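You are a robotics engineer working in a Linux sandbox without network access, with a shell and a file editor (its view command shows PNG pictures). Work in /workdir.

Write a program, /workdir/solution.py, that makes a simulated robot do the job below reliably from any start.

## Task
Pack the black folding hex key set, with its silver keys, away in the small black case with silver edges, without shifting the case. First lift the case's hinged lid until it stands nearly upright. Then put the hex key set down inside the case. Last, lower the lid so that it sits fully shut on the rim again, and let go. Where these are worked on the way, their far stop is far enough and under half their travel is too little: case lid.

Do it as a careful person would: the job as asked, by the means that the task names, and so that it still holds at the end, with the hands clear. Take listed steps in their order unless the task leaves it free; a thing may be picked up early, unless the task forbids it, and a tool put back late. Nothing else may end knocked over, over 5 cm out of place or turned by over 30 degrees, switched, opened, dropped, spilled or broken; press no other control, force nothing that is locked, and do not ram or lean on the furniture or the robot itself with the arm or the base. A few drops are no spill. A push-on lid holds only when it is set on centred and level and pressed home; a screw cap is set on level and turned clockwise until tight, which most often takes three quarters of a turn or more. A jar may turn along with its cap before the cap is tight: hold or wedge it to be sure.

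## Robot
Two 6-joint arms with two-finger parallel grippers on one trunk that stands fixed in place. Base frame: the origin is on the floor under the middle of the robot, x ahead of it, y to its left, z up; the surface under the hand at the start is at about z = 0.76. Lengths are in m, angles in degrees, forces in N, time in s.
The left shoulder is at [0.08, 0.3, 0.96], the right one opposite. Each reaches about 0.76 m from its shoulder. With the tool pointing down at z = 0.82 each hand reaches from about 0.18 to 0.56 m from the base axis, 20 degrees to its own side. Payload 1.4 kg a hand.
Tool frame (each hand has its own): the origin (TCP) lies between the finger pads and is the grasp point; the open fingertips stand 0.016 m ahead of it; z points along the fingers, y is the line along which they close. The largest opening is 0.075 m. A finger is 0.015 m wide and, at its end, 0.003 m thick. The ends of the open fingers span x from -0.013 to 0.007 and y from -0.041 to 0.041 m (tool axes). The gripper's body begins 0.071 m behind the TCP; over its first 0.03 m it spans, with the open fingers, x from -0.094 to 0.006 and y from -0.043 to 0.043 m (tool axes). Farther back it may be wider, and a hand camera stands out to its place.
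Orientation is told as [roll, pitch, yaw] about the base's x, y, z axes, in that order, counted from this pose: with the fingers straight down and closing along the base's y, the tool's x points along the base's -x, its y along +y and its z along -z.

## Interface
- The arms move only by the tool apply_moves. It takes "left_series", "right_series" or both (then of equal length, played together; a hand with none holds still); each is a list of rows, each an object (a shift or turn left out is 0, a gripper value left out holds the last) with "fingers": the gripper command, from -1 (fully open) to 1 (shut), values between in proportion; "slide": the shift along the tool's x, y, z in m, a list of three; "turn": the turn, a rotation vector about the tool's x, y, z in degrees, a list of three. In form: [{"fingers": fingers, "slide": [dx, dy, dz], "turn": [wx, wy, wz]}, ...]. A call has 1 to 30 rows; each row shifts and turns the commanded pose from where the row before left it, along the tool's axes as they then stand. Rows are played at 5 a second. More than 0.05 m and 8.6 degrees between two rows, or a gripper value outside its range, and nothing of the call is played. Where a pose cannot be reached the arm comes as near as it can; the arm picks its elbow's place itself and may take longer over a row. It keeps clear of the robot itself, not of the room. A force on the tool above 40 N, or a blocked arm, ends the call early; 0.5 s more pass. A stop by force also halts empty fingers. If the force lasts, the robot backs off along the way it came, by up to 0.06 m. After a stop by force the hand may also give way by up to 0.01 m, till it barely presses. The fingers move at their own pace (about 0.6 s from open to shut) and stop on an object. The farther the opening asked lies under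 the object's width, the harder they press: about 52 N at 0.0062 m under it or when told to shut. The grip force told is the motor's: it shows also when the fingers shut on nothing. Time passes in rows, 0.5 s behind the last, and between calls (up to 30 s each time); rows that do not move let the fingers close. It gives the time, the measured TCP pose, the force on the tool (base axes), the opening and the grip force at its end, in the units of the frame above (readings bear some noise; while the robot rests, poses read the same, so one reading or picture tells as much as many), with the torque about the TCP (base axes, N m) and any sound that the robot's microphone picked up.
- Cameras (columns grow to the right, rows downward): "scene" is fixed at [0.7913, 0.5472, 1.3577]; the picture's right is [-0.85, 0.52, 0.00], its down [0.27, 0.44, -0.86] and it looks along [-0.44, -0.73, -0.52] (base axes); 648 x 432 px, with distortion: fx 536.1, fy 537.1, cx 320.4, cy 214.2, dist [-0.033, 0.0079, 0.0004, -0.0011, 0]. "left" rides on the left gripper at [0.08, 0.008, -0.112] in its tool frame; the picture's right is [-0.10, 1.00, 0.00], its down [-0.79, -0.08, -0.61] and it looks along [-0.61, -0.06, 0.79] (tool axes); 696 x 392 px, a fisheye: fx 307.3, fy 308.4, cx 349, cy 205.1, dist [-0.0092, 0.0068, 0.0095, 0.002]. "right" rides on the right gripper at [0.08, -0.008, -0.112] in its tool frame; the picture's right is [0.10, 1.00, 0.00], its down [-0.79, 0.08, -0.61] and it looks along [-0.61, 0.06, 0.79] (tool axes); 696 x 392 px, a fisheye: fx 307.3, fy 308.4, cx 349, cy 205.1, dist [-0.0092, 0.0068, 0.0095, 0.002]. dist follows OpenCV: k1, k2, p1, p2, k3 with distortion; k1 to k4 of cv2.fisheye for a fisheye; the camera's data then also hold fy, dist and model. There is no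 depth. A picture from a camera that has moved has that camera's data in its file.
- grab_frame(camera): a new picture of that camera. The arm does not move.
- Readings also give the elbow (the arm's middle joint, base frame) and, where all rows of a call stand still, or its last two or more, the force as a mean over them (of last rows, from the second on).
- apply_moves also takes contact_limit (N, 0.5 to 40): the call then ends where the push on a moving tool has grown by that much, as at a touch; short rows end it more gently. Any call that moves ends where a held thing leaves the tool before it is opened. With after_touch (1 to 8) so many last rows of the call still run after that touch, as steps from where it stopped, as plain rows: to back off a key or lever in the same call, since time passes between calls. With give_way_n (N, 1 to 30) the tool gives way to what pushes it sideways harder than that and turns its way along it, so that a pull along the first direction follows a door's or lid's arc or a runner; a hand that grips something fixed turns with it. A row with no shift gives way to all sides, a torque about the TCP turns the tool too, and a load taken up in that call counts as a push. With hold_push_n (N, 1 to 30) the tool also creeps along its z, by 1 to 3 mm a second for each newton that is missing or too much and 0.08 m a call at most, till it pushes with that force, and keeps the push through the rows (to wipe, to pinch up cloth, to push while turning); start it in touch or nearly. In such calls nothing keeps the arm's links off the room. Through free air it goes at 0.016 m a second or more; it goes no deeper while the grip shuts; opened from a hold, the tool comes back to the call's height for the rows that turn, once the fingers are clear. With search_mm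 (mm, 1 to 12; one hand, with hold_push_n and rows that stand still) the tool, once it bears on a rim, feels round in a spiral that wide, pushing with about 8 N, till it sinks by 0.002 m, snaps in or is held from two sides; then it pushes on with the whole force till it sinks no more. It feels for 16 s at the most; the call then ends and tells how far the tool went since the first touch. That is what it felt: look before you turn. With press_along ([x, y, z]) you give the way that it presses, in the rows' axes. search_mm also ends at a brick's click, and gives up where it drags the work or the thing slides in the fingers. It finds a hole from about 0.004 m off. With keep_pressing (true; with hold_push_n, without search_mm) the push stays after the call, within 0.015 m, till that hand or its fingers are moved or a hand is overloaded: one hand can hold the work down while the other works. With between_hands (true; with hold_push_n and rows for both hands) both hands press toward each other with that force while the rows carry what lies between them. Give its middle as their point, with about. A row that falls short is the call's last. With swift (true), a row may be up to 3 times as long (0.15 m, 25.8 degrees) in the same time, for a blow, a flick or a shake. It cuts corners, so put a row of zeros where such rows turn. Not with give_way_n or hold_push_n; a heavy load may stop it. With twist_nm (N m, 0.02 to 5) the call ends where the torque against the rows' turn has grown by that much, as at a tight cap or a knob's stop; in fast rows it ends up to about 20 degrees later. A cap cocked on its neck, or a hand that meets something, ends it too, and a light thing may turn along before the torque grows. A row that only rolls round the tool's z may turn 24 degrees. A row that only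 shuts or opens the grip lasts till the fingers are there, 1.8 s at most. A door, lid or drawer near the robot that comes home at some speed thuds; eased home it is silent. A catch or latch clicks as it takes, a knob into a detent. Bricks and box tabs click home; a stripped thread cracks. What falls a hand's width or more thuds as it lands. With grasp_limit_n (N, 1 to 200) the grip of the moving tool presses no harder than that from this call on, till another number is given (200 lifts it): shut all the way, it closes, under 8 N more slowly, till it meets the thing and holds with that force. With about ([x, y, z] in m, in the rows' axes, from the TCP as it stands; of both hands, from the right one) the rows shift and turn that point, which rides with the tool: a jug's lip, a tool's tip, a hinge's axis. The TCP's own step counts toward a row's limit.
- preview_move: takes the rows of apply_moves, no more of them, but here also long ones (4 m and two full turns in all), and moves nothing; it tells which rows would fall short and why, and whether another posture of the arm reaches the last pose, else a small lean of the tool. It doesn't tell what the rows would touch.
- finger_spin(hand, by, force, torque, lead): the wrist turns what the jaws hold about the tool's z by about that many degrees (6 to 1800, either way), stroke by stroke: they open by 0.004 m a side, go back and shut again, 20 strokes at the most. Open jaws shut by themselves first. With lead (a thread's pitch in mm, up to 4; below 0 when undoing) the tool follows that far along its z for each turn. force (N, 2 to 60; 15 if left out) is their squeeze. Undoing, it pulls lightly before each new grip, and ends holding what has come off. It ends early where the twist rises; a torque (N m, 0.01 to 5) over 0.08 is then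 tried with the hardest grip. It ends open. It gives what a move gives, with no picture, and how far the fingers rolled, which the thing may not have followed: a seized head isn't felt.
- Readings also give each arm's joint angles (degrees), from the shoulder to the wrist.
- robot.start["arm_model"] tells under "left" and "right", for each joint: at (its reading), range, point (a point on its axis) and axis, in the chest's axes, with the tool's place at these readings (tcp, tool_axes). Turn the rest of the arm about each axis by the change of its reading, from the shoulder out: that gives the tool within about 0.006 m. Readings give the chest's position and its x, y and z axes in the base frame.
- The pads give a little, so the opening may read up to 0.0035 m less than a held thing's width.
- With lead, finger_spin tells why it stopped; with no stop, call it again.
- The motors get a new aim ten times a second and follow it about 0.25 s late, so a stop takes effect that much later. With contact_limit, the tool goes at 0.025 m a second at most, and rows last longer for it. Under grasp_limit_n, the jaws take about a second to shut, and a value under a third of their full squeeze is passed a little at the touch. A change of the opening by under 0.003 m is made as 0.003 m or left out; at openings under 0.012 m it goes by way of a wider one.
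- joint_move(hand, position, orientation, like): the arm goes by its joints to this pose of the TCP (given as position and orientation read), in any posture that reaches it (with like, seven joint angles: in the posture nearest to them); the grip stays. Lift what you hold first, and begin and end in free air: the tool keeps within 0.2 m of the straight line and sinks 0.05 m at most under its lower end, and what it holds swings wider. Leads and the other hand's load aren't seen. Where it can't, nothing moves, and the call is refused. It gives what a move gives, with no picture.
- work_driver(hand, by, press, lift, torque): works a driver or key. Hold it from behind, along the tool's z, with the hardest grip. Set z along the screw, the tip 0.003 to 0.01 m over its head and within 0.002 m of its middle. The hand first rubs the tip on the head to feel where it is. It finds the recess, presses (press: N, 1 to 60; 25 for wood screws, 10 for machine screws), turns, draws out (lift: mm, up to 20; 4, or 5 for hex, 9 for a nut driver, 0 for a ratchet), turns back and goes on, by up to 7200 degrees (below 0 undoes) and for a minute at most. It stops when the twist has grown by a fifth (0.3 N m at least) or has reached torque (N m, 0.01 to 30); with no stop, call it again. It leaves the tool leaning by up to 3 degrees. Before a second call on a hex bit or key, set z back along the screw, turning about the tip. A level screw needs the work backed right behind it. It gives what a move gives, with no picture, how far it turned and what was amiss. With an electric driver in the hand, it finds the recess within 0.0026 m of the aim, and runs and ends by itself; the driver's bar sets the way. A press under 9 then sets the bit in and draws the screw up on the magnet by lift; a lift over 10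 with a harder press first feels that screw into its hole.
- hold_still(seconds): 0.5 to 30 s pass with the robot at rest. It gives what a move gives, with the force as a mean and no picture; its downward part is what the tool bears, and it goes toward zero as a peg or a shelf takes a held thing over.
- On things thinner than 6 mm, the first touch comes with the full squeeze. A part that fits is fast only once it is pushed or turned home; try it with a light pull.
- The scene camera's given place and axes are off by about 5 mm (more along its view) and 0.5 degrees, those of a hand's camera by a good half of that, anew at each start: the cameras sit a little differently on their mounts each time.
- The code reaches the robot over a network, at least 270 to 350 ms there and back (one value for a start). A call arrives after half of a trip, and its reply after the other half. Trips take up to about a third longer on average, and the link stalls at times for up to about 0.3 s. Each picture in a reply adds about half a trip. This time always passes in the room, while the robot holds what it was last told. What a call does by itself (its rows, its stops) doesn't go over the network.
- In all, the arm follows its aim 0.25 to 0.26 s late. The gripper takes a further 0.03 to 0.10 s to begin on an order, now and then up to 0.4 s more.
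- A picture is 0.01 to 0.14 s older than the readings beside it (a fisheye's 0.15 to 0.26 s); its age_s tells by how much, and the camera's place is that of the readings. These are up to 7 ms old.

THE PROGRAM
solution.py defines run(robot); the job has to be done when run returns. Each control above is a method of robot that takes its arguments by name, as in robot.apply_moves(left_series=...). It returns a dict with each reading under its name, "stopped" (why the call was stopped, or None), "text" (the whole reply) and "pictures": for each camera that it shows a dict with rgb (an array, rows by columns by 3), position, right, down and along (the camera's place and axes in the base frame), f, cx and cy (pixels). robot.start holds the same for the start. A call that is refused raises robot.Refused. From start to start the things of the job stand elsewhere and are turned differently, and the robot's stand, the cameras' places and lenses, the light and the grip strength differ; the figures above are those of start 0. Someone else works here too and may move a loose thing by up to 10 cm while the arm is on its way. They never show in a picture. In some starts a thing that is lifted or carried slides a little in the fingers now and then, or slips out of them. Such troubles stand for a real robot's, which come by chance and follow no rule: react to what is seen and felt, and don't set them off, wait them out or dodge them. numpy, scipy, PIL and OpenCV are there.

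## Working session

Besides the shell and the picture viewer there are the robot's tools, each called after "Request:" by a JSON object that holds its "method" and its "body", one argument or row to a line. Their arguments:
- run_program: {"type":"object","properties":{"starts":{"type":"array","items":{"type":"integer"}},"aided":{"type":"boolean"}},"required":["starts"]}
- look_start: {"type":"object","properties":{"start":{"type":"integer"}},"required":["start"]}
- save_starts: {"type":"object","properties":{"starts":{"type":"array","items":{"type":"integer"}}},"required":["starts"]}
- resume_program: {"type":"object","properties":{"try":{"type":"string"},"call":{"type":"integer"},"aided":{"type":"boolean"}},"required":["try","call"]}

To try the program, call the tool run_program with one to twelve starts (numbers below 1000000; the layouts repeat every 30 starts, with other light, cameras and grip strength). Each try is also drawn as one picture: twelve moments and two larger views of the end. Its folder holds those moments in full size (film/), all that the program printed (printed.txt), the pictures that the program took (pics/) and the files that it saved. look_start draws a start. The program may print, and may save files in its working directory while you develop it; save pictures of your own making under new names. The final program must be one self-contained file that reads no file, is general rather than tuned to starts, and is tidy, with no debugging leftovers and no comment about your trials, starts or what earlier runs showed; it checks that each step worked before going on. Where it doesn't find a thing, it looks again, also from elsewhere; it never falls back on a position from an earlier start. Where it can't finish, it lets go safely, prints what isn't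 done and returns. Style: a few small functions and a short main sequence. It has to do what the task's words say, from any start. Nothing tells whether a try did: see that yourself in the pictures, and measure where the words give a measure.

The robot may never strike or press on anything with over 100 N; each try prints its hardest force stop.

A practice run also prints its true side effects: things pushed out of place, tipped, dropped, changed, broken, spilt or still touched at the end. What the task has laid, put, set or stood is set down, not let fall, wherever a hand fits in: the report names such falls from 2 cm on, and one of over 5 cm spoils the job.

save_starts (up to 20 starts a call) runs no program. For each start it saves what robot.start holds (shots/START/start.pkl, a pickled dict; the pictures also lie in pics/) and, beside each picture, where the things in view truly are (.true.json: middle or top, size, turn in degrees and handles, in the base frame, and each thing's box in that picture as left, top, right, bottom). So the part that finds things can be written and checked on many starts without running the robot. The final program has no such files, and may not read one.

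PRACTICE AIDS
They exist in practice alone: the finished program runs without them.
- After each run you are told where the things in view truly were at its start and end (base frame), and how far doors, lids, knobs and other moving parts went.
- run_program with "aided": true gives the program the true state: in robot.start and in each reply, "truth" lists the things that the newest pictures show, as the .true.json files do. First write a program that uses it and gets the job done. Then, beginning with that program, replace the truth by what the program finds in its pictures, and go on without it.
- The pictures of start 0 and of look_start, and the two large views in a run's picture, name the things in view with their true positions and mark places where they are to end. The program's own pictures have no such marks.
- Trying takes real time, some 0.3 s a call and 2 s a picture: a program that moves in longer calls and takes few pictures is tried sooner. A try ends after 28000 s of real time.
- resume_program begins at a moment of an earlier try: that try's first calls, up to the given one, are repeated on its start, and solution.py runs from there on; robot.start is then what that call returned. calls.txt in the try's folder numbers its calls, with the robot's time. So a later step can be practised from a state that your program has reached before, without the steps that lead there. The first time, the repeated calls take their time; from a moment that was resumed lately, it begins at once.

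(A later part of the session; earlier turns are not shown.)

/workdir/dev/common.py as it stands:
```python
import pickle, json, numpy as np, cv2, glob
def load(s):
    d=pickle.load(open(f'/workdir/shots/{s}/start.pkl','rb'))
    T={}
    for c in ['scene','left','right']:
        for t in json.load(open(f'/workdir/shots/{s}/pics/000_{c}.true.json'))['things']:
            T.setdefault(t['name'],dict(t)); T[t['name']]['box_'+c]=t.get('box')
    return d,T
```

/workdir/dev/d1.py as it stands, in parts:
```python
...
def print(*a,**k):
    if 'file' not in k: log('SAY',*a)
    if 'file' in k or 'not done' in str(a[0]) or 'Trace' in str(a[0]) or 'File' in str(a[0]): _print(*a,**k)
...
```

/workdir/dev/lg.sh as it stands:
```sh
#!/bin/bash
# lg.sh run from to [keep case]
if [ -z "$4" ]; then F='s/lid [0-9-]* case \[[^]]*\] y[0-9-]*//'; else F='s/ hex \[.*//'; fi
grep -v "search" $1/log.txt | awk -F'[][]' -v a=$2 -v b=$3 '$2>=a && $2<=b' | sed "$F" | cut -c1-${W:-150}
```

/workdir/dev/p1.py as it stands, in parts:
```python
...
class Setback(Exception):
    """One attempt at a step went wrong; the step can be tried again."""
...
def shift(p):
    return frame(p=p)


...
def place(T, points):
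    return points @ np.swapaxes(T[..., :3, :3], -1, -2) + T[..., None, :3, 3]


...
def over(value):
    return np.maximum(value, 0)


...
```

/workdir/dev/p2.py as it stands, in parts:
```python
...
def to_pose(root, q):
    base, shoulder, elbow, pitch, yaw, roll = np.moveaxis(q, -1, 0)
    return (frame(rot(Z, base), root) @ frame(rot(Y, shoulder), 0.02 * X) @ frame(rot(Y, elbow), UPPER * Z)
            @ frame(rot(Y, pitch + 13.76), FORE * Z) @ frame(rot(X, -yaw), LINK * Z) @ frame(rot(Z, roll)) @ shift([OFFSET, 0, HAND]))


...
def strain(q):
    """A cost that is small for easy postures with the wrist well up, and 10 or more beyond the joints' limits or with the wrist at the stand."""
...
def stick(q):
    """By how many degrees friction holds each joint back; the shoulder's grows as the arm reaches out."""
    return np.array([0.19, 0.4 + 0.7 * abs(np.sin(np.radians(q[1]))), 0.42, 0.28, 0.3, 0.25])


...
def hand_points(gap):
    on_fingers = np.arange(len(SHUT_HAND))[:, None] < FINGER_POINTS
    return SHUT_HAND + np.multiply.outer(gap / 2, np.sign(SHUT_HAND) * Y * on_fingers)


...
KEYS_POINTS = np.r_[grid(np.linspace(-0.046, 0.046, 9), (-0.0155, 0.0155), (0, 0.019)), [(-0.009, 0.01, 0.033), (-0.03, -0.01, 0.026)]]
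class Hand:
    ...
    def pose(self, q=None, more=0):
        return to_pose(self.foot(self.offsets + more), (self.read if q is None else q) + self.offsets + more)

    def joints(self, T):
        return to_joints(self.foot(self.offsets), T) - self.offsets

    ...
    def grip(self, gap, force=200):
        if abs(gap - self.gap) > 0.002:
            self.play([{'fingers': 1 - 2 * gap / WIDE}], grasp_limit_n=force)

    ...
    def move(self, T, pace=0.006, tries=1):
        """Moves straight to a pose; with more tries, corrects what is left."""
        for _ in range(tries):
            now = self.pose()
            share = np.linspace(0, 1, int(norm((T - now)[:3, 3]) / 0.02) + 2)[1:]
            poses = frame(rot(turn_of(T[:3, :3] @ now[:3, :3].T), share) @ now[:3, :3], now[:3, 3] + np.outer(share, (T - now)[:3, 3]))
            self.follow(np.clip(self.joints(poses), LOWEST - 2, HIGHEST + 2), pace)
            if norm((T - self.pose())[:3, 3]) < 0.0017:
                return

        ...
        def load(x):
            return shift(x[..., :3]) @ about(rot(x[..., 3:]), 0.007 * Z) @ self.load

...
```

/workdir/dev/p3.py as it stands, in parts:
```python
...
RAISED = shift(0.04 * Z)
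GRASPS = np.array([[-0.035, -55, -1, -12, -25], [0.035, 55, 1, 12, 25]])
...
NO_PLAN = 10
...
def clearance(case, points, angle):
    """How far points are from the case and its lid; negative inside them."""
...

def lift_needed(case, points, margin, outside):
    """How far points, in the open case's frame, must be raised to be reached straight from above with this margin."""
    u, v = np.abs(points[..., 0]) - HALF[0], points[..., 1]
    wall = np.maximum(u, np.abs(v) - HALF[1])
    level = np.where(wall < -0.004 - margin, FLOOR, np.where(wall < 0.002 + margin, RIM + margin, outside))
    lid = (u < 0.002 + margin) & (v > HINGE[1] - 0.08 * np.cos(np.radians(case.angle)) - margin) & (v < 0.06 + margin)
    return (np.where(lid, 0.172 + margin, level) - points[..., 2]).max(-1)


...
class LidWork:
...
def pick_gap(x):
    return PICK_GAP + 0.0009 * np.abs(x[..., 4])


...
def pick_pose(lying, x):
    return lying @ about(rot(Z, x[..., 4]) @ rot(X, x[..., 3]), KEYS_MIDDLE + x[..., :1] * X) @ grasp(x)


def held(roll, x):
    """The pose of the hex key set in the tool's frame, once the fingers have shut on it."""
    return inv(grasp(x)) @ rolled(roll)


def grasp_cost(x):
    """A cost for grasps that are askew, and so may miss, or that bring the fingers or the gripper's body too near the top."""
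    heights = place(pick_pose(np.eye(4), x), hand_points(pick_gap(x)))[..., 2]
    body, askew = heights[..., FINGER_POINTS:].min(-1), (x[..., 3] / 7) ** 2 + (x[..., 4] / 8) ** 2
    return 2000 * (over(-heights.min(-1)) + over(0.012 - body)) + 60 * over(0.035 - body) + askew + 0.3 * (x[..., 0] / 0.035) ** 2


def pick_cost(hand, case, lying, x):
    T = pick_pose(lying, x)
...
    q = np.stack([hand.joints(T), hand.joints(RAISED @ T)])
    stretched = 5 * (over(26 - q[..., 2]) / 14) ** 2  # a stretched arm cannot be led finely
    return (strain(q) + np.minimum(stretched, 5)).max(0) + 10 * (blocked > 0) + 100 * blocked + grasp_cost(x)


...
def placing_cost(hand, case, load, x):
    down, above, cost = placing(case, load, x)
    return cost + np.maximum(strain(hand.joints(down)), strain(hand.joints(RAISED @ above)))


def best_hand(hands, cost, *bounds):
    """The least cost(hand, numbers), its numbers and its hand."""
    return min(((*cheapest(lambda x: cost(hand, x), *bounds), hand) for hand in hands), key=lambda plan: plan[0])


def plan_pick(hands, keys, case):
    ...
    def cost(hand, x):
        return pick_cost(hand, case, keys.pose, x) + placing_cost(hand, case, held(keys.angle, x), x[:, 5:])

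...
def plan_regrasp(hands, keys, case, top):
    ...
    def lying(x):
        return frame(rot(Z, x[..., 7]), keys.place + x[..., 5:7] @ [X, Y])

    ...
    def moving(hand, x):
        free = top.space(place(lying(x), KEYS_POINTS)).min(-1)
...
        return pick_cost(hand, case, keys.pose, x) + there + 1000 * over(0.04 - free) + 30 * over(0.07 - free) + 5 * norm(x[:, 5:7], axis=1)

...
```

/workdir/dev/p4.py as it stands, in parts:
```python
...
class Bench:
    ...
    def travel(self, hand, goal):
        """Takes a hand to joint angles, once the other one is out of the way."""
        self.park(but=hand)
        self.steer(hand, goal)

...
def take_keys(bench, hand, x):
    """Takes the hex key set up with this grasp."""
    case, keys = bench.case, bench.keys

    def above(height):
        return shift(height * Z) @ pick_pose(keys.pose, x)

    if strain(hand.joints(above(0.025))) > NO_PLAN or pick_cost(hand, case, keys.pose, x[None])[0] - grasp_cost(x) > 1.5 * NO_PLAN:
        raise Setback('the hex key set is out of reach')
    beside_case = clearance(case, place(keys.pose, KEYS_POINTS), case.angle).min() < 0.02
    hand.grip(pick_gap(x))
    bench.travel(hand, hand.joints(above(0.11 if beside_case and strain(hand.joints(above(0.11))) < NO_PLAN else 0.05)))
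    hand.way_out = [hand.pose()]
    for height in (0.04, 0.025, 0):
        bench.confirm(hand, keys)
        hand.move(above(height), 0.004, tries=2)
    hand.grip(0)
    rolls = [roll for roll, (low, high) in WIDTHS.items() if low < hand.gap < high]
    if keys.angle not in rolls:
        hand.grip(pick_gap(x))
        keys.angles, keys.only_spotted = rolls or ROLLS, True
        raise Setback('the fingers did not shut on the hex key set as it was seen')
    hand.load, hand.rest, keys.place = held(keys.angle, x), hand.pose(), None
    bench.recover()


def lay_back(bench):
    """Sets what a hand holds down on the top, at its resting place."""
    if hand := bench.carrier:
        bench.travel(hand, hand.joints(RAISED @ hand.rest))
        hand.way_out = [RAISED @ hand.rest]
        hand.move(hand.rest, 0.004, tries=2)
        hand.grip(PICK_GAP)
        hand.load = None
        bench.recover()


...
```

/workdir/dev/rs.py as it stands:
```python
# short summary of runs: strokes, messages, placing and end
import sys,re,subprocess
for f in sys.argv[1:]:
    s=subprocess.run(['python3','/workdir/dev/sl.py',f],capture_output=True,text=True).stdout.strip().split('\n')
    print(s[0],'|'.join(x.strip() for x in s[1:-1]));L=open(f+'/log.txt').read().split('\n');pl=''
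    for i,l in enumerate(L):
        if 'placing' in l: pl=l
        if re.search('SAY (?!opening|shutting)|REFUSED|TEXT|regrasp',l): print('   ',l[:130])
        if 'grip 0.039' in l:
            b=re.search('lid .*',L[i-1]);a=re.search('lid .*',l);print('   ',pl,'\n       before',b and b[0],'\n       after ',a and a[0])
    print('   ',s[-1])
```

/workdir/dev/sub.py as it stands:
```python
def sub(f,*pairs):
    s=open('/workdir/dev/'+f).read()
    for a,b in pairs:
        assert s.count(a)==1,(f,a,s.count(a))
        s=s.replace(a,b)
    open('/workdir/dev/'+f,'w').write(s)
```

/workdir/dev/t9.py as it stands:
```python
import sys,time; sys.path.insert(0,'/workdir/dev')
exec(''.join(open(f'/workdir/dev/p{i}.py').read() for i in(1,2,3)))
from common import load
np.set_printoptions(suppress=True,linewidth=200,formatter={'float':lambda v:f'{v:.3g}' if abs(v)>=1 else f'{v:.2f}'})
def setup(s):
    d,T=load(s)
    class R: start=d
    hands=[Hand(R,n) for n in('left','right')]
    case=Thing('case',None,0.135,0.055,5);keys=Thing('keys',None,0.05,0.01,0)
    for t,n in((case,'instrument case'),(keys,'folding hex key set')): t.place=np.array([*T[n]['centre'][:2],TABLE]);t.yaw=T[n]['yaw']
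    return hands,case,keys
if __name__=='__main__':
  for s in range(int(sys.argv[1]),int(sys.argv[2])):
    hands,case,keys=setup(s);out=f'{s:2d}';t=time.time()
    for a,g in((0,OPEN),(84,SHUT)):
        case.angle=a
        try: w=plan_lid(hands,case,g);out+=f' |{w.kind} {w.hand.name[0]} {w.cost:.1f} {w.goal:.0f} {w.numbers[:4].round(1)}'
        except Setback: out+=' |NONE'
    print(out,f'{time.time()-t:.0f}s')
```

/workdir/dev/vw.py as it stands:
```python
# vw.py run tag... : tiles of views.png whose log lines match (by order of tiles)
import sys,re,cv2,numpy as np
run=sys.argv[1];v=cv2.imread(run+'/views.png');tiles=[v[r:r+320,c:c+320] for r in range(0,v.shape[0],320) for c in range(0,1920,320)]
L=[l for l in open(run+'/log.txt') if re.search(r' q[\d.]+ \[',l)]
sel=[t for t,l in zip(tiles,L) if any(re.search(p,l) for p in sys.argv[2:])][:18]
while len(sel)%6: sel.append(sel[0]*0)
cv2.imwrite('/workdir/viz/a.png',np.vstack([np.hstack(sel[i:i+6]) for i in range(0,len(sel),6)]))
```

```bash
cd /workdir; python3 dev/rs.py runs/029_* | grep -v "REFUSED" | cut -c1-190 | uniq -f1 | awk '!/SAY/ || n++<10'
```

```text
== runs/029_start62 5 draw r p-57 s0.3 g86 -0->65 d[1. 2.] y0 z0 [the held thing left the tool] [the held thing left the tool]|37 lift r p3 s0.0 g86 71->87 d[-1.  1.] y0 z0|123 push l p37 s0
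    [113] placing [3.3 -43.4 8.7 -12.2 0.7] low 24 mid [-12.2 0.7 63.8] 
       before lid 88 case [-0.6 3.6 0.0] y0 hex [-12.0 1.1 64.0] y4 t46 
       after  lid 88 case [0.1 2.8 0.0] y0 hex [10.3 12.4 15.0] y4 t0
    [164] end lid -0 case [0.1 2.8 0.0] y0 hex [10.3 12.4 15.0] y4 t0
== runs/029_start67 5 pinch r p50 s-0.3 g47 -0->26 d[-1.  1.] y0 z0 [the held thing left the tool]|28 lift r p10 s0.0 g86 26->87 d[0. 0.] y0 z0|122 push l p11 s0.1 g-3 87->-0 d[-1. -1.] y0 z
    [112] placing [171.5 50.0 -30.3 -15.4 -2.3] low 22 mid [-15.4 -2.3 67.4] 
       before lid 87 case [-0.8 0.6 0.0] y0 hex [-19.0 -2.3 72.0] y174 t52 
       after  lid 87 case [-0.8 0.6 0.0] y0 hex [10.2 -1.2 15.0] y172 t0
    [166] end lid -0 case [-1.4 -0.2 0.0] y0 hex [10.2 -1.2 15.0] y172 t0
== runs/029_start73 5 pinch r p51 s0.0 g47 -0->-0 d[-56.  62.] y1 z0 [the case was not clearly seen from close]|17 pinch r p51 s-0.0 g47 -0->45 d[0. 0.] y0 z0|49 lift r p13 s0.1 g86 45->88 d
    [77] regrasp 34.9 left [-2.0 -28.7 0.1 -0.6 3.3 -234.6 -199.3 40.5]
    [80] SAY putting the hex key set in: the hex key set is out of reach
    [82] regrasp 34.2 left [-0.3 -30.5 0.2 -0.9 -1.8 -197.6 -230.2 14.0]
    [85] SAY putting the hex key set in: the hex key set is out of reach
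    [87] regrasp 35.4 left [-2.1 -27.9 0.3 -3.3 -0.3 -229.7 -202.6 40.2]
    [90] SAY putting the hex key set in: the hex key set is out of reach
    [92] regrasp 33.8 left [0.9 -32.9 0.3 -2.4 -0.6 -188.6 -237.9 12.5]
    [95] SAY putting the hex key set in: the hex key set is out of reach
    [97] regrasp 33.6 left [8.9 -29.7 0.6 -3.7 -1.5 -187.1 -239.0 13.1]
    [100] SAY putting the hex key set in: the hex key set is out of reach
    [102] regrasp 34.1 left [-4.2 -32.3 0.6 -2.8 0.3 -190.6 -236.7 14.1]
    [105] SAY putting the hex key set in: the hex key set is out of reach
    [107] regrasp 33.6 left [-34.4 -26.2 0.3 -1.3 -21.3 -229.5 -200.9 -132.9]
    [110] SAY putting the hex key set in: the hex key set is out of reach
    [112] regrasp 34.4 left [-2.0 -34.2 0.7 -2.2 1.1 -229.9 -202.2 39.2]
    [115] SAY putting the hex key set in: the hex key set is out of reach
    [117] regrasp 35.2 left [4.6 -27.7 0.8 -0.8 0.8 -231.1 -201.0 39.8]
    [120] SAY putting the hex key set in: the hex key set is out of reach
    [122] regrasp 34.3 left [-0.6 -33.5 0.8 -2.7 0.6 -188.2 -237.5 12.6]
    [125] SAY putting the hex key set in: the hex key set is out of reach
    [127] regrasp 34.4 left [6.7 -32.5 0.1 -2.2 3.7 -231.2 -201.1 -138.2]
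    [132] regrasp 34.1 left [-19.4 -34.7 0.2 -3.9 0.7 -179.1 -248.1 12.2]
    [137] regrasp 33.3 left [-9.0 -36.7 0.0 -2.6 0.5 -176.6 -253.6 10.6]
    [142] regrasp 33.7 left [-1.9 -28.9 1.0 -1.9 -0.3 -233.9 -198.0 -137.5]
    [147] regrasp 34.5 left [-15.5 -23.6 0.6 1.0 -0.3 -224.9 -206.5 46.0]
    [152] regrasp 33.7 left [9.3 -34.0 0.2 0.1 0.6 -226.5 -205.9 -141.2]
    [157] regrasp 36.0 left [-19.2 -27.8 0.7 -1.3 1.1 -226.7 -208.3 39.8]
    [162] regrasp 33.6 left [2.0 -31.2 0.1 -3.1 -1.1 -184.9 -244.7 10.7]
    [167] regrasp 34.4 left [-2.5 -23.4 0.5 -2.7 0.7 -221.3 -210.8 41.1]
    [172] regrasp 35.2 left [-12.0 -35.0 0.0 -1.4 0.4 -183.7 -244.4 12.6]
    [177] regrasp 33.7 left [7.4 -33.1 0.1 -1.3 0.4 -184.7 -243.8 11.6]
    [182] regrasp 33.8 left [-8.0 -23.7 0.6 -3.5 1.4 -225.2 -209.6 38.8]
    [187] regrasp 33.9 left [3.7 -35.0 1.0 -1.3 -0.3 -225.9 -209.3 -143.1]
    [192] regrasp 33.7 left [15.2 -28.2 0.5 -2.2 -0.8 -220.4 -214.7 -143.7]
    [197] regrasp 34.8 left [-13.2 -26.8 0.8 -3.2 1.2 -193.6 -235.4 14.4]
    [202] regrasp 34.7 left [-1.1 -34.4 0.5 -3.7 1.8 -203.5 -231.5 -120.1]
    [207] regrasp 34.1 left [7.1 -34.6 0.5 1.3 0.3 -224.6 -209.5 41.2]
    [212] regrasp 34.6 left [-15.7 -19.0 0.6 -3.3 -1.4 -219.1 -215.5 -146.4]
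    [217] regrasp 33.2 left [6.6 -33.0 0.7 -2.4 1.3 -179.3 -250.1 10.5]
    [222] regrasp 33.7 left [7.3 -33.1 0.5 -4.3 -0.5 -194.3 -234.7 16.3]
    [226] end lid 88 case [-56.2 63.4 0.0] y1 hex [-0.2 78.8 10.0] y11 t0
== runs/029_start74 9 pinch l p50 s-0.0 g47 -0->45 d[-1.  0.] y0 z0|39 lift r p13 s-0.0 g86 45->88 d[0. 0.] y0 z1|131 push l p25 s-0.3 g-3 88->-0 d[0. 0.] y0 z0
    [121] placing [0.5 5.6 20.3 -8.3 4.1] low 52 mid [-8.3 4.1 70.2] 
       before lid 88 case [-0.9 0.3 0.0] y0 hex [-5.6 5.1 73.0] y2 t23 
       after  lid 88 case [-0.9 0.3 0.0] y0 hex [-8.2 0.7 15.0] y-6 t0
    [174] end lid -0 case [-0.9 0.3 0.0] y0 hex [-8.2 0.7 15.0] y-6 t0
== runs/029_start76 13 pinch r p47 s0.0 g47 -0->44 d[-0. -1.] y0 z0|45 lift l p11 s0.0 g86 44->84 d[0. 0.] y0 z1|142 push l p36 s0.3 g-3 88->-0 d[0. 0.] y0 z0
    [133] placing [-0.7 -39.8 10.2 -4.2 -0.8] low 18 mid [-4.2 -0.8 56.5] 
       before lid 84 case [-43.4 61.5 0.0] y-11 hex [-2.1 -0.7 54.0] y-1 t41 
       after  lid 88 case [-44.0 59.6 0.0] y-10 hex [9.5 -10.6 15.0] y6 t0
    [183] end lid -0 case [-44.0 59.6 0.0] y-10 hex [10.4 -10.8 15.0] y6 t0
== runs/029_start78 5 draw l p-45 s0.4 g86 -0->78 d[3. 5.] y-1 z0 [the held thing left the tool]|38 lift r p12 s0.2 g86 78->88 d[0. 0.] y0 z0|120 push l p44 s0.0 g-3 88->-0 d[0. 0.] y0 z0
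    [109] placing [184.3 9.3 -6.5 -3.2 0.6] low 53 mid [-3.2 0.6 71.3] 
       before lid 88 case [2.6 5.0 0.0] y-1 hex [-8.6 3.4 69.0] y-175 t10 
       after  lid 88 case [3.2 6.3 0.0] y-1 hex [-7.7 6.9 16.0] y-174 t1
    [162] end lid -0 case [2.3 6.0 0.0] y-2 hex [-7.2 8.0 15.0] y-174 t0
== runs/029_start79 5 draw l p-56 s0.3 g86 -0->-0 d[0. 0.] y0 z0 [the case was not clearly seen from close]|16 draw l p-54 s0.3 g86 -0->-0 d[0. 0.] y0 z0 [the case was not clearly seen from 
    [137] placing [1.4 -34.2 6.9 -8.7 -0.2] low 23 mid [-8.7 -0.2 58.7] 
       before lid 88 case [-2.6 1.4 0.0] y1 hex [-7.1 1.6 58.0] y1 t36 
       after  lid 88 case [-2.2 2.3 0.0] y1 hex [-0.3 3.6 16.0] y-1 t1
    [186] end lid -0 case [-3.5 1.9 0.0] y-1 hex [-0.4 3.6 15.0] y0 t0
== runs/029_start81 5 pinch l p50 s-0.0 g47 -0->43 d[-1.  1.] y-1 z0|36 lift l p12 s0.1 g86 43->88 d[0. 0.] y0 z0|120 push r p44 s0.1 g-3 88->-0 d[-1. -1.] y0 z0
    [111] placing [188.5 -50.0 -16.5 14.5 2.9] low 6 mid [14.5 2.9 50.3] 
       before lid 88 case [-0.8 0.6 0.0] y-1 hex [13.0 4.0 49.0] y-172 t51 
       after  lid 88 case [-0.8 0.6 0.0] y-1 hex [-0.8 5.6 15.0] y-175 t0
    [162] end lid -0 case [-1.4 -0.2 0.0] y-1 hex [-0.2 6.4 15.0] y-175 t0
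```

View /workdir/runs/029_start73/film.png

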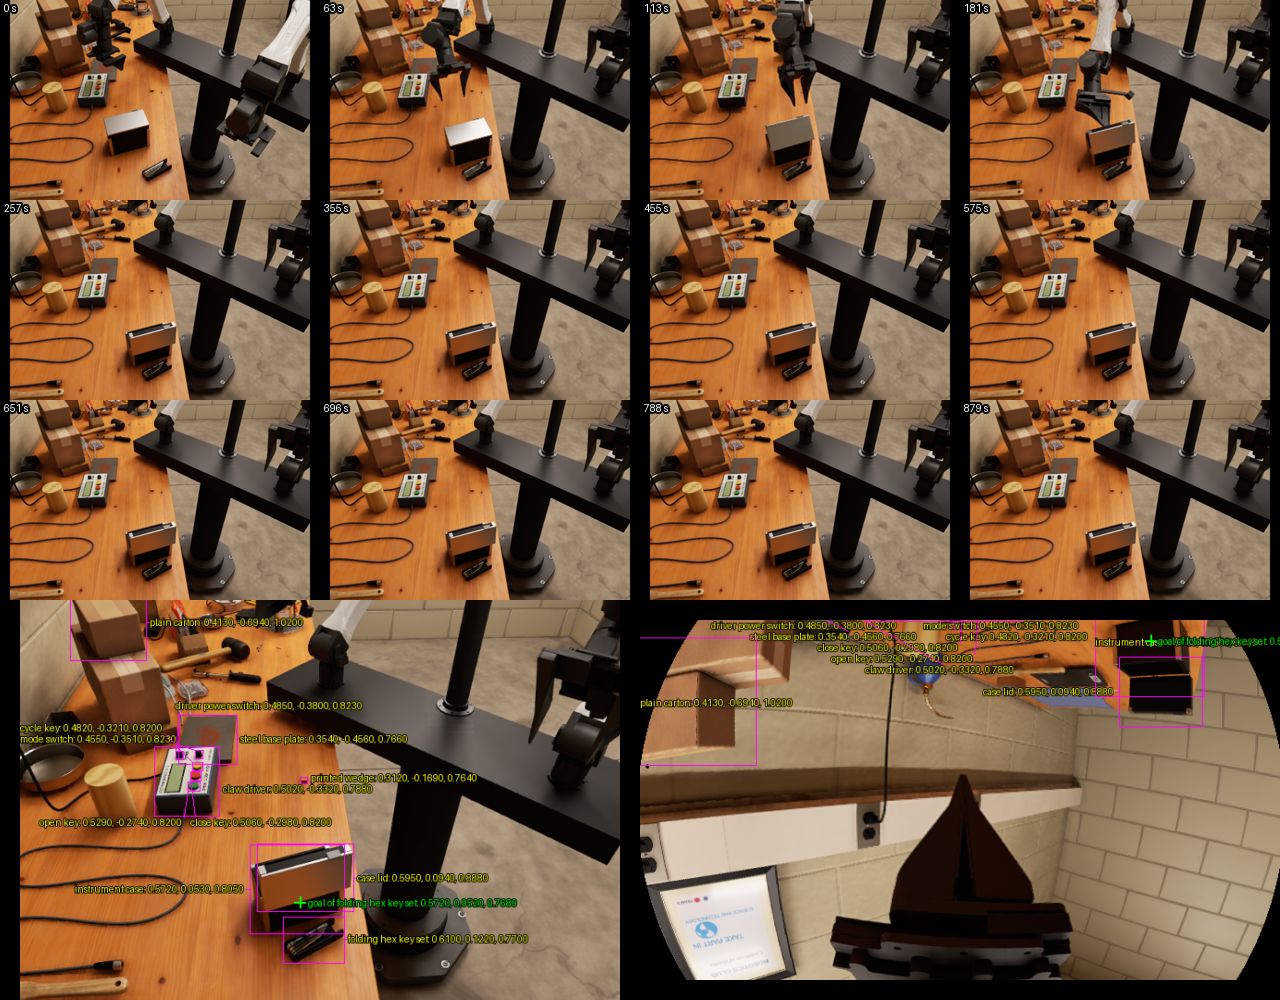

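```bash
cd /workdir; W=170 dev/lg.sh runs/028_start58 67 84 | cut -c1-110;  W=170 dev/lg.sh runs/029_start79 5 36 k| grep -v move | cut -c1-110; python3 dev/vw.py runs/029_start79 'l case 3' >/dev/null
```

```text
[67] l grip 0.06220513908140353 {} -> 0.0619  hex [145.5 118.3 10.0] y-110 t0
[70] l travel [-0.0 73.0 16.0 40.0 -31.0 54.0] [0.2 -1.2 1.8 -1.0 0.3 -0.3] 
[72] l hex  3 q0.64 [1.5 0.1 -0.8 -0.3 -0.2 -0.1 -0.2 0.0] a0.0  hex [145.5 118.3 10.0] y-110 t0
[74]   move [-1.6 0.7 0.9] 61.9 [0.7 -0.7 -1.1]  hex [145.5 118.3 10.0] y-110 t0
[76] l hex  3 q0.63 [1.6 -1.0 -0.2 -0.2 -0.1 -0.1 -0.2 0.0] a0.0  hex [145.5 118.3 10.0] y-110 t0
[78]   move [-2.9 0.5 -6.4] 61.9 [7.2 -0.5 -1.8]  hex [145.5 118.3 10.0] y-110 t0
[80] l hex  3 q0.63 [1.0 -0.8 0.1 -0.2 -0.1 -0.1 -0.1 0.0] a0.0  hex [145.5 118.3 10.0] y-110 t0
[82]   move [10.1 0.2 33.3] 61.9 [-7.4 0.0 1.6]  hex [145.5 118.3 10.0] y-110 t0
[83] l grip 0 {} -> 0.0  hex [145.5 118.3 10.0] y-110 t0
[84] l grip 0.06220513908140353 {} -> 0.0619  hex [145.5 118.3 10.0] y-110 t0
[84] SAY putting the hex key set in: the fingers did not shut on the hex key set as it was seen
[5] plan draw left 2.5 86.0 [0.7 -56.3 0.0 0.3 1.0 9.0]
[5] l grip 0.075 {} -> 0.0749 lid -0 case [0.0 0.0 0.0] y0
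[6] l travel [-30.0 46.0 43.0 40.0 -13.0 16.0] [-0.1 -0.4 2.3 -2.0 0.6 -0.3] 
[8] l case 12 q0.93 [2.9 -13.0 0.2 0.1 7.5 0.3 -1.9 0.0] a0.0 lid -0 case [0.0 0.0 0.0] y0
[9] l grip 0.034 {} -> 0.0339 lid -0 case [0.0 0.0 0.0] y0
[12] l travel [-38.0 62.0 22.0 21.0 -19.0 16.0] [-0.1 -1.1 0.4 -1.0 0.4 -0.2] 
[15] l case 3 q0.41 [-0.2 -5.8 2.7 0.1 0.6 -0.1 0.6 0.0] a0.0 lid -0 case [0.0 0.0 0.0] y0
[15] SAY opening the lid: the case was not clearly seen from close by
[16] plan draw left 2.2 86.0 [0.6 -54.0 0.0 0.3 1.0 9.0]
[17] l grip 0.075 {} -> 0.0749 lid -0 case [0.0 0.0 0.0] y0
[18] l travel [-33.0 43.0 46.0 33.0 -12.0 17.0] [0.1 0.9 -0.7 0.5 -0.4 -0.1] 
[20] l case 12 q0.83 [-0.9 -1.3 1.9 0.4 0.0 -0.4 -0.1 0.0] a0.0 lid -0 case [0.0 0.0 0.0] y0
[21] l grip 0.034 {} -> 0.0343 lid -0 case [0.0 0.0 0.0] y0
[24] l travel [-38.0 61.0 26.0 18.0 -18.0 15.0] [0.0 -1.0 2.0 -1.4 0.3 0.2] 
[27] l case 3 q0.27 [-2.7 -4.7 2.6 0.3 0.3 -0.0 0.6 0.0] a0.0 lid -0 case [0.0 0.0 0.0] y0
[27] SAY opening the lid: the case was not clearly seen from close by
[28] plan draw left 2.3 86.0 [-0.0 -54.6 0.0 0.3 1.0 8.9]
[29] l grip 0.075 {} -> 0.0749 lid -0 case [0.0 0.0 0.0] y0
[32] l travel [-33.0 42.0 46.0 33.0 -12.0 16.0] [0.1 -0.5 -0.1 0.1 -0.1 -0.3] 
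[34] l case 12 q0.88 [-1.5 -0.6 -0.2 -0.0 -0.2 -0.0 0.1 0.0] a0.0 lid -0 case [0.0 0.0 0.0] y0
[35] l grip 0.034 {} -> 0.0343 lid -0 case [0.0 0.0 0.0] y0
```

View /workdir/viz/a.png

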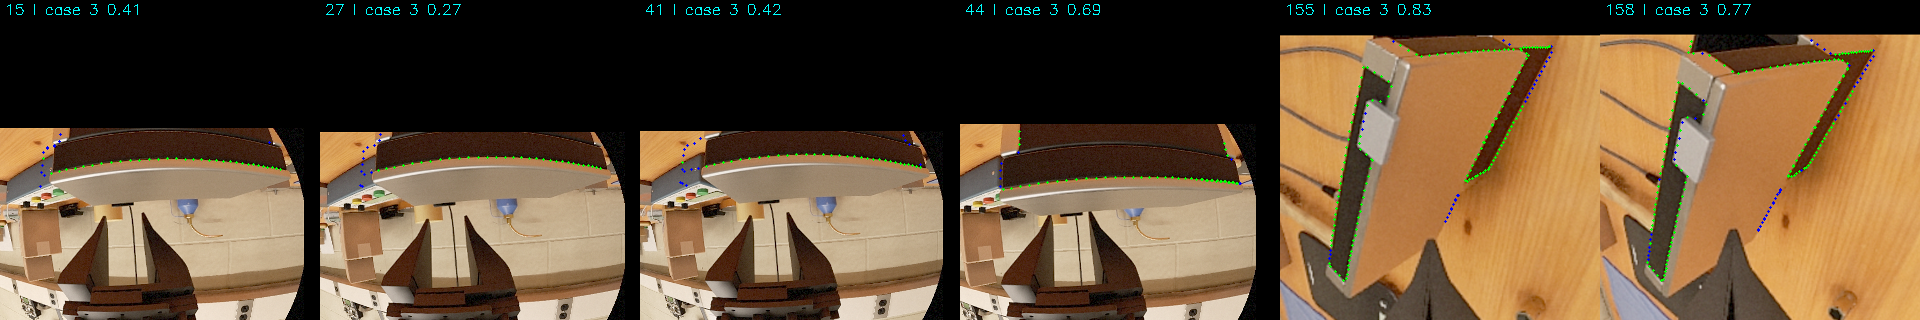

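```bash
cd /workdir/dev; cat > t51.py <<'E'
from t9 import *
import pickle,glob
np.set_printoptions(formatter={'float':lambda v:f'{v:.1f}'})
def P(name,q): return to_pose(np.array([0.06,0.3 if name=='left' else -0.3,0.96]),q)[:3,3]*1e3
J=pickle.load(open('../runs/028_start58/joints.pkl','rb'))
k=[i for i,j in enumerate(J) if j[0]=='left' and 0.0615<j[6]<0.0625]
for n,kind,aim,read,want,F,gap,ld in [J[i] for i in k]:
    print(kind,'want',want[1:4],'aim-want',(aim-want)[1:4],'read-want',(read-want)[1:4],'xyz aim',P(n,aim)-P(n,want),'read',P(n,read)-P(n,want),F[:3])
# error against the wanted elbow angle
rows=[]
for f in glob.glob('../runs/02[6-9]_*/joints.pkl'):
    for n,kind,aim,read,want,F,gap,ld in pickle.load(open(f,'rb')):
        if kind=='f': rows.append([want[2],*(P(n,read)-P(n,want)),*(read-want)[1:4],*(aim-want)[1:4]])
R=np.array(rows)
for a,b in((0,14),(14,17),(17,20),(20,25),(25,32),(32,45),(45,70),(70,140)):
    r=R[(R[:,0]>=a)&(R[:,0]<b)];print(a,b,len(r),'z mean/sd/max',r[:,3].mean().round(1),r[:,3].std().round(1),abs(r[:,3]).max().round(),'joints',r[:,4:7].mean(0),r[:,4:7].std(0),'aim',r[:,7:].mean(0))
E
python3 t51.py
```

```text
j want [47.3 43.0 45.2] aim-want [0.0 0.0 0.0] read-want [0.5 0.7 -0.3] xyz aim [0.0 0.0 0.0] read [-2.0 1.2 -8.4] [0.8 0.1 -0.4]
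j want [65.4 25.2 40.4] aim-want [0.0 0.0 0.0] read-want [-0.4 0.5 -0.1] xyz aim [0.0 0.0 0.0] read [-0.3 4.1 0.8] [-12.2 0.3 -1.5]
j want [73.4 15.6 40.4] aim-want [0.0 0.0 0.0] read-want [-1.2 1.8 -1.0] xyz aim [0.0 0.0 0.0] read [0.2 3.4 3.3] [-11.9 -0.1 0.7]
f want [76.2 12.0 41.7] aim-want [1.1 -0.4 0.3] read-want [0.4 -0.2 -0.2] xyz aim [-2.4 -2.9 -9.4] read [0.2 -0.0 -2.7] [-9.1 0.5 0.2]
f want [76.2 12.0 41.7] aim-want [-1.3 0.4 0.3] read-want [-1.0 1.7 -0.6] xyz aim [0.4 0.2 10.7] read [-1.6 0.7 0.9] [0.7 -0.7 -1.1]
f want [78.8 10.2 41.1] aim-want [1.5 -1.4 0.5] read-want [0.0 0.6 -0.7] xyz aim [-0.9 -2.4 -8.0] read [0.4 0.4 -2.8] [3.4 0.8 1.1]
f want [78.8 10.2 41.1] aim-want [0.1 -1.7 1.1] read-want [0.7 -0.5 0.8] xyz aim [1.6 -1.2 7.8] read [-2.9 0.5 -6.4] [7.2 -0.5 -1.8]
f want [81.0 11.3 37.9] aim-want [1.0 -0.6 0.1] read-want [0.3 0.4 -0.2] xyz aim [-1.4 -2.2 -7.5] read [-1.8 0.7 -5.5] [8.5 1.0 -1.1]
f want [81.0 11.3 37.9] aim-want [-1.4 -1.6 0.8] read-want [-1.2 -3.7 1.8] xyz aim [7.0 -2.0 24.1] read [10.0 0.2 33.5] [-7.4 0.0 1.6]
f want [73.5 14.9 41.0] aim-want [-0.7 1.5 -0.3] read-want [1.2 0.2 0.1] xyz aim [-2.5 1.3 -1.9] read [-3.6 -0.7 -14.2] [2.9 0.3 -1.5]
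j want [70.7 19.8 41.1] aim-want [0.0 0.0 0.0] read-want [0.6 0.6 -0.4] xyz aim [0.0 0.0 0.0] read [-2.2 -0.3 -9.4] [12.3 0.6 0.2]
j want [-54.0 120.8 40.0] aim-want [0.0 0.0 0.0] read-want [0.1 -0.5 0.4] xyz aim [0.0 0.0 0.0] read [-0.5 -0.3 1.7] [-0.2 -4.1 3.1]
j want [-50.0 116.0 40.0] aim-want [0.0 0.0 0.0] read-want [-0.2 0.5 0.2] xyz aim [0.0 0.0 0.0] read [-1.5 0.1 -3.8] [-0.2 -0.3 -2.6]
0 14 15 z mean/sd/max -0.3 9.8 34.0 joints [-0.2 0.4 -0.1] [0.7 1.6 1.1] aim [0.2 -0.5 0.1]
14 17 22 z mean/sd/max -3.9 10.0 29.0 joints [0.0 0.4 0.1] [0.8 1.1 0.9] aim [-0.2 -0.1 -0.3]
17 20 29 z mean/sd/max -1.1 11.2 31.0 joints [0.0 0.2 -0.0] [0.9 0.9 0.9] aim [-0.2 -0.1 -0.2]
20 25 89 z mean/sd/max -1.5 6.4 23.0 joints [0.1 -0.1 0.1] [0.5 1.0 0.7] aim [-0.3 -0.1 -0.4]
25 32 149 z mean/sd/max -0.7 5.5 23.0 joints [0.0 0.1 -0.0] [0.4 0.7 0.6] aim [-0.3 -0.1 -0.5]
32 45 501 z mean/sd/max -0.1 4.5 23.0 joints [0.0 0.0 -0.0] [0.3 0.5 0.6] aim [-0.2 -0.0 -0.2]
45 70 686 z mean/sd/max -0.4 2.6 20.0 joints [0.0 0.0 -0.0] [0.2 0.4 0.5] aim [-0.3 -0.1 -0.2]
70 140 798 z mean/sd/max -0.1 3.4 25.0 joints [0.0 0.0 0.0] [0.3 0.3 0.5] aim [0.0 -0.1 -0.1]
```

```bash
cd /workdir/dev; cat > t52.py <<'E'
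from t9 import *
import pickle,glob
np.set_printoptions(formatter={'float':lambda v:f'{v:5.1f}'})
def P(name,q): return to_pose(np.array([0.06,0.3 if name=='left' else -0.3,0.96]),q)[:3,3]*1e3
rows=[]
for f in sorted(glob.glob('../runs/02[6-9]_*/joints.pkl')):
    last={}
    for n,kind,aim,read,want,F,gap,ld in pickle.load(open(f,'rb')):
        if kind=='f' and n in last:
            k0,a0,r0,w0=last[n];z=lambda q:P(n,q)[2]-P(n,want)[2]
            rows.append([want[1],want[2],z(r0),z(a0),z(aim),z(read),k0=='j',norm(want-w0)<1e-3,(aim-a0)[1],(read-r0)[1],(read-aim)[1],(read-aim)[2],norm(P(n,want)-P(n,r0))])
        last[n]=(kind,aim,read,want)
R=np.array(rows);np.save('/tmp/R.npy',R)
print('   sh   elb  read0  aim0   aim  read  afterj second dAimS dReadS lagS lagE dist')
print(R[(abs(R[:,5])>13)&(R[:,12]<70)])
# lag of the shoulder in its direction of travel, by shoulder angle and size of step
for a,b in((20,45),(45,60),(60,70),(70,90)):
  o=[]
  for sg in(1,-1):
    for lo,hi in((0.15,0.8),(0.8,2),(2,9)):
      r=R[(R[:,0]>=a)&(R[:,0]<b)&(sg*R[:,9]>lo)&(sg*R[:,9]<=hi)];o.append(f'{len(r):3} {-sg*r[:,10].mean():.2f}±{r[:,10].std():.2f}' if len(r)>2 else '      -      ')
  print(a,b,*o,sep=' | ')
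E
python3 t52.py
```

```text
   sh   elb  read0  aim0   aim  read  afterj second dAimS dReadS lagS lagE dist
[[ 60.7  41.7 -28.0 -56.2  -7.3 -16.5   0.0   0.0  -8.3  -6.1   1.1  -0.1  31.5]
 [ 72.7  20.4   6.2   8.2  16.8  14.7   0.0   0.0  -2.3  -0.8   0.8  -1.4   6.4]
 [ 73.1  14.9 -54.5 -67.3  -8.5 -20.4   0.0   0.0  -1.0  -0.7  -0.6   3.0  54.7]
 [ 66.9  16.9  -1.5   5.0 -13.9 -16.2   1.0   0.0   0.4   0.4  -0.7   1.0   4.4]
 [ 65.1  27.0 -69.4 -43.1  31.3  15.5   0.0   0.0  -4.1  -4.5   1.1   0.7  69.4]
 [ 25.4 103.7  26.8   9.9  -6.6  25.0   1.0   0.0   2.1   0.0  -3.1  -2.0  30.4]
 [ 25.4 103.7  25.0  -6.6 -20.7  24.3   0.0   1.0   1.4  -0.1  -4.6  -2.5  28.7]
 [ 59.2  24.8 -30.4 -16.5  -4.0 -14.8   0.0   0.0   2.6   1.9   0.7   0.6  30.8]
 [ 71.2  15.3  18.6  10.0 -12.2 -14.2   1.0   0.0   0.2   2.1   0.3  -0.3  19.1]
 [ 71.2  15.3 -14.2 -12.2  20.0  29.1   0.0   1.0  -3.0  -3.6  -0.3  -1.1  14.5]
 [ 68.4  20.3  13.6  10.0 -12.3 -14.5   1.0   0.0   0.7   1.9   0.5  -0.7  13.6]
 [ 65.7  17.6   3.6   5.0  10.0 -24.4   1.0   0.0  -1.6   1.3   2.5  -0.1   3.8]
 [ 65.7  17.6 -24.4  10.0  31.1  30.6   0.0   1.0  -0.9  -3.1   0.3  -1.0  24.7]
 [ 64.0  25.4  44.5  45.1 -18.3 -21.7   0.0   0.0   1.3   1.4   0.4  -1.0  45.2]
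 [ 68.8  27.4 -28.5  -2.3  32.3  23.1   0.0   0.0  -1.9  -3.0   0.5   0.5  28.5]
 [ 54.5  42.9 -26.3 -49.9 -10.6 -23.4   0.0   0.0  -5.4  -3.3   1.3  -0.2  29.4]
 [ 60.2  41.3 -25.9 -63.4 -15.5 -22.6   0.0   0.0  -7.9  -5.5   1.3  -0.6  30.1]
 [ 10.7  96.1 -27.3 -57.0 -14.5 -20.4   0.0   0.0  -4.4  -0.6   0.4   1.0  28.9]
 [ 45.5  49.8 -29.7 -25.8  18.2  14.9   0.0   0.0  -7.5  -6.3   0.6  -0.0  34.4]
 [ 45.0  81.8 -27.2 -53.6  -9.5 -14.2   0.0   0.0  -7.8  -5.0   1.0  -0.5  32.2]
 [ 32.1  80.2 -29.5 -53.2  -9.3 -13.7   0.0   0.0  -6.8  -4.8   0.6   0.4  32.9]
 [  5.5 104.4 -27.9 -53.1 -13.8 -17.6   0.0   0.0  -3.9  -0.3   0.4   0.8  29.9]
 [ 65.8  23.9  10.2   6.4 -12.2 -16.7   1.0   0.0   1.0   2.4   0.0   0.8  10.4]
 [ 70.6  24.6  17.5  37.2  -7.5 -22.6   0.0   0.0   2.3   2.2   1.1   0.1  20.0]
 [ 70.6  24.6 -22.6  -7.5  34.6  14.5   0.0   1.0  -3.2  -3.0   1.4   0.5  22.6]
 [ 71.2  26.8 -11.8  -4.5  30.6  13.1   0.0   1.0  -2.6  -1.4   1.6  -0.5  11.9]
 [ 71.9  27.5  -5.4  -5.3  20.3  13.5   0.0   1.0  -1.8  -0.8   0.8  -0.8   5.7]
 [ 69.6  19.0 -40.2 -27.5  16.7  23.2   0.0   0.0  -1.2  -4.2  -1.3   1.8  40.2]
 [ 53.0  43.9 -28.1 -52.7  -6.7 -18.5   0.0   0.0  -6.1  -4.1   1.2  -0.0  31.0]
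 [ 73.8  17.3  -7.7 -12.1  -4.7 -15.0   0.0   1.0   0.1   2.0   0.6   0.7   8.2]
 [ 74.2  19.7  -1.5   8.8  23.7  15.1   0.0   0.0  -2.8  -2.1   1.3  -1.3   3.9]
 [ 81.0  11.3  -5.5  -7.5  24.1  33.5   0.0   1.0  -2.4  -1.5   0.2  -2.1   5.9]
 [ 73.5  14.9 -17.8 -27.2  -1.9 -14.2   0.0   0.0  -6.7  -5.1   1.8  -1.3  23.5]
 [ 55.6  42.5 -27.1 -47.4  -9.0 -16.6   0.0   0.0  -6.4  -4.7   0.9   0.1  30.7]
 [ 26.6  98.3 -24.8 -53.8 -12.4 -15.0   0.0   0.0  -7.5  -5.2   0.6   0.0  30.9]
 [ 81.1  37.9  -4.1  -8.1  19.7  16.0   0.0   0.0  -2.7  -1.6   0.5  -0.1   6.9]
 [ 76.0  43.7 -25.3 -57.4 -12.7 -21.4   0.0   0.0  -4.8  -2.2   0.7   0.4  38.7]
 [ 26.7  81.0 -28.5 -51.6  -8.1 -13.3   0.0   0.0  -4.2  -1.4   0.9   0.0  31.7]
 [ 56.6  39.6 -27.5 -57.6  -8.0 -16.8   0.0   0.0  -6.5  -4.7   0.6   0.8  30.6]
 [ 51.0  79.1 -26.0 -56.8  -9.6 -16.3   0.0   0.0  -8.6  -6.1   1.1  -0.5  31.8]
 [ 30.4  74.5 -28.3 -55.8  -9.2 -16.8   0.0   0.0  -4.4  -2.1   0.5   1.1  32.0]
 [ 47.0  53.2 -28.4 -56.0 -10.8 -19.9   0.0   0.0  -5.8  -3.5   1.1   0.0  31.0]
 [ 23.7  80.6 -28.7 -51.5  -9.9 -19.0   0.0   0.0  -3.8  -0.3   0.9   0.9  31.1]]
20 | 45 |  43 0.55±0.33 | 153 0.76±0.18 |  62 0.65±0.17 |  60 0.79±0.64 | 101 1.05±0.39 |  80 0.98±0.29
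45 | 60 | 107 0.49±0.48 | 181 0.73±0.30 |  73 0.66±0.37 | 144 1.17±0.45 | 128 1.25±0.36 |  97 1.12±0.41
60 | 70 |  66 0.60±0.62 |  79 0.67±0.53 |  27 0.71±0.43 |  70 1.05±0.60 |  61 1.22±0.34 |  46 1.13±0.51
70 | 90 |  34 0.80±0.66 |  52 0.65±0.39 |  22 0.62±0.61 |  51 1.03±0.79 |  39 1.17±0.46 |  25 0.97±0.58
```

```bash
cd /workdir/dev; export OMP_NUM_THREADS=1 OPENBLAS_NUM_THREADS=1; mkdir -p old/029; cp p[1-4].py old/029/; cat > e.py <<'E'
from sub import sub
sub('p2.py',("np.array([0.19, 0.4 + 0.7 * abs(np.sin(np.radians(q[1]))), 0.42, 0.28, 0.3, 0.25])","np.array([0.19, min(0.4 + 0.011 * abs(q[1]), 0.92), 0.42, 0.28, 0.3, 0.25])"),
('''        """Moves straight to a pose; with more tries, corrects what is left."""
        for _ in range(tries):
''','''        """Moves straight to a pose; with more tries, corrects what is left, content with less each time."""
        for k in range(tries):
'''),("[:3, 3]) < 0.0017:","[:3, 3]) < 0.0017 * (k + 1):"))
sub('p3.py',('''def held(roll, x):''','''def backed(T, height):
    """The tool drawn back along its fingers till it stands so much higher."""
    return T @ shift(height / T[..., 2, 2:3] * Z)


def held(roll, x):'''),
('''def pick_cost(hand, case, lying, x):
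    T = pick_pose(lying, x)
    blocked = over(lift_needed(case, place(inv(case.pose) @ T, hand_points(pick_gap(x))), 0.008, -1))
    q = np.stack([hand.joints(T), hand.joints(RAISED @ T)])
    stretched = 5 * (over(26 - q[..., 2]) / 14) ** 2  # a stretched arm cannot be led finely
    return (strain(q) + np.minimum(stretched, 5)).max(0) + 10 * (blocked > 0) + 100 * blocked + grasp_cost(x)
''','''def pick_cost(hand, case, lying, x, height=0.05):
    """A cost for the way down to a grasp from this height, and up again with the set, past the case."""
    T = pick_pose(lying, x)
    way = np.stack([backed(T, share * height) for share in (0, 0.5, 1)])
    own = clearance(case, place(way, hand_points(pick_gap(x))), case.angle).min((0, -1))
    carried = clearance(case, place(way @ inv(T) @ lying, KEYS_POINTS), case.angle).min(-1)
    tight = over(np.maximum(0.014 - own, np.minimum(carried[0], 0.014) - carried.min(0)))
    q = hand.joints(way[::2])
    stretched = 5 * (over(26 - q[..., 2]) / 14) ** 2  # a stretched arm cannot be led finely
    return (strain(q) + np.minimum(stretched, 5)).max(0) + 300 * tight + 10 * (tight > 0.011)
'''),
("        return pick_cost(hand, case, keys.pose, x) + placing_cost(","        return grasp_cost(x) + pick_cost(hand, case, keys.pose, x) + placing_cost("),
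('''        there = pick_cost(hand, case, lying(x), x[:, :5] * [1, 1, 1, 0, 0]) + pick_cost(second, case, lying(x), wanted)
        return pick_cost(hand, case, keys.pose, x) + there''','''        there = pick_cost(hand, case, lying(x), x[:, :5] * [1, 1, 1, 0, 0]) + pick_cost(second, case, lying(x), wanted)
        return grasp_cost(x) + pick_cost(hand, case, keys.pose, x) + there'''),
('''def lift_needed(case, points, margin, outside):
''','''def lift_needed(case, points, margin, outside):
'''))
sub('p4.py',('''        return shift(height * Z) @ pick_pose(keys.pose, x)

    if strain(hand.joints(above(0.025))) > NO_PLAN or pick_cost(hand, case, keys.pose, x[None])[0] - grasp_cost(x) > 1.5 * NO_PLAN:
        raise Setback('the hex key set is out of reach')
    beside_case = clearance(case, place(keys.pose, KEYS_POINTS), case.angle).min() < 0.02
    hand.grip(pick_gap(x))
    bench.travel(hand, hand.joints(above(0.11 if beside_case and strain(hand.joints(above(0.11))) < NO_PLAN else 0.05)))
''','''        return backed(pick_pose(keys.pose, x), height)

    if strain(hand.joints(above(0.01))) > NO_PLAN or pick_cost(hand, case, keys.pose, x) > 1.7 * NO_PLAN:
        raise Setback('the hex key set is out of reach')
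    beside_case = clearance(case, place(keys.pose, KEYS_POINTS), case.angle).min() < 0.03
    hand.grip(pick_gap(x))
    bench.travel(hand, hand.joints(above(0.1 if beside_case and pick_cost(hand, case, keys.pose, x, 0.1) < NO_PLAN else 0.05)))
'''),
('''        hand.move(above(height), 0.004, tries=2)
''','''        hand.move(above(height), 0.004, tries=2 if height else 4)
'''),
('''        bench.travel(hand, hand.joints(RAISED @ hand.rest))
        hand.way_out = [RAISED @ hand.rest]
        hand.move(hand.rest, 0.004, tries=2)
''','''        bench.travel(hand, hand.joints(backed(hand.rest, 0.045)))
        hand.way_out = [hand.pose()]
        hand.move(hand.rest, 0.004, tries=3)
'''))
E
python3 e.py; cat > t53.py <<'E'
# share of places round the open case from which the set can be taken
import sys
old=sys.argv[1]=='old'
from t9 import *
if old: exec(open('old/029/p3.py').read())
rg=np.random.default_rng(1);res=[]
for i in range(150):
    hands,case,keys=setup(int(rg.integers(30)));case.angle=88
    while 1:
        keys.place=place(case.pose,np.array([rg.uniform(-.15,.15),rg.uniform(-.12,.14),0]))[0];keys.yaw=rg.uniform(0,360)
        d=clearance(case,place(keys.pose,KEYS_POINTS),88).min()
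        if 0.001<d<0.04 and keys.place[0]>0.28: break
    f=(lambda h,x:pick_cost(h,case,keys.pose,x)) if old else (lambda h,x:pick_cost(h,case,keys.pose,x)+grasp_cost(x))
    c,x,h=best_hand(hands,f,*GRASPS,3000);res.append((d,c-grasp_cost(x),clearance(case,keys.place[None]+0.01*Z,88)[0],norm(keys.place[:2]-h.root[:2])))
R=np.array(res)
for a,b in((0,.01),(.01,.02),(.02,.04)): r=R[(R[:,0]>a)&(R[:,0]<=b)];print(sys.argv[1],a,b,len(r),(r[:,1]<10).mean().round(2))
print((R[R[:,1]>10]*[1e3,1,1e3,1e3]).round().astype(int).tolist())
E
python3 t53.py old > /tmp/a.txt & python3 t53.py new; wait; cat /tmp/a.txt
```

```text
new 0 0.01 40 0.8
new 0.01 0.02 33 0.64
new 0.02 0.04 77 0.82
[[16, 92, 42, 737], [20, 100, 38, 795], [20, 69, 66, 725], [22, 21, 62, 724], [19, 17, 44, 673], [32, 65, 78, 758], [35, 90, 80, 804], [21, 18, 48, 674], [33, 78, 80, 782], [14, 79, 49, 747], [26, 61, 67, 749], [3, 17, 19, 716], [14, 66, 62, 748], [4, 24, 41, 638], [35, 98, 83, 815], [33, 76, 77, 774], [11, 29, 60, 738], [3, 18, 47, 652], [16, 86, 33, 786], [12, 19, 34, 697], [10, 31, 54, 735], [34, 74, 79, 774], [30, 51, 72, 745], [4, 15, 27, 549], [4, 74, 20, 750], [14, 19, 59, 662], [20, 109, 67, 804], [38, 99, 86, 816], [18, 22, 63, 713], [6, 61, 45, 752], [11, 77, 55, 776], [9, 17, 26, 707], [27, 96, 43, 769], [29, 35, 76, 686]]
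old 0 0.01 40 0.75
old 0.01 0.02 33 0.64
old 0.02 0.04 77 0.81
[[16, 96, 42, 737], [20, 102, 38, 795], [20, 84, 66, 780], [22, 29, 62, 724], [19, 22, 44, 639], [32, 70, 78, 758], [35, 97, 80, 804], [21, 28, 48, 674], [33, 86, 80, 782], [14, 88, 49, 747], [26, 61, 67, 749], [3, 20, 19, 663], [14, 73, 62, 748], [7, 19, 27, 624], [4, 15, 41, 638], [34, 28, 50, 290], [35, 106, 83, 815], [33, 80, 77, 774], [11, 60, 60, 738], [3, 28, 47, 652], [16, 92, 33, 786], [12, 20, 34, 697], [10, 57, 54, 735], [34, 77, 79, 774], [30, 58, 72, 745], [4, 19, 27, 549], [4, 73, 20, 750], [14, 23, 59, 662], [20, 108, 67, 804], [2, 18, 15, 677], [38, 105, 86, 816], [18, 28, 63, 713], [6, 69, 45, 752], [11, 81, 55, 776], [9, 19, 26, 707], [27, 102, 43, 769], [29, 37, 76, 686]]
```

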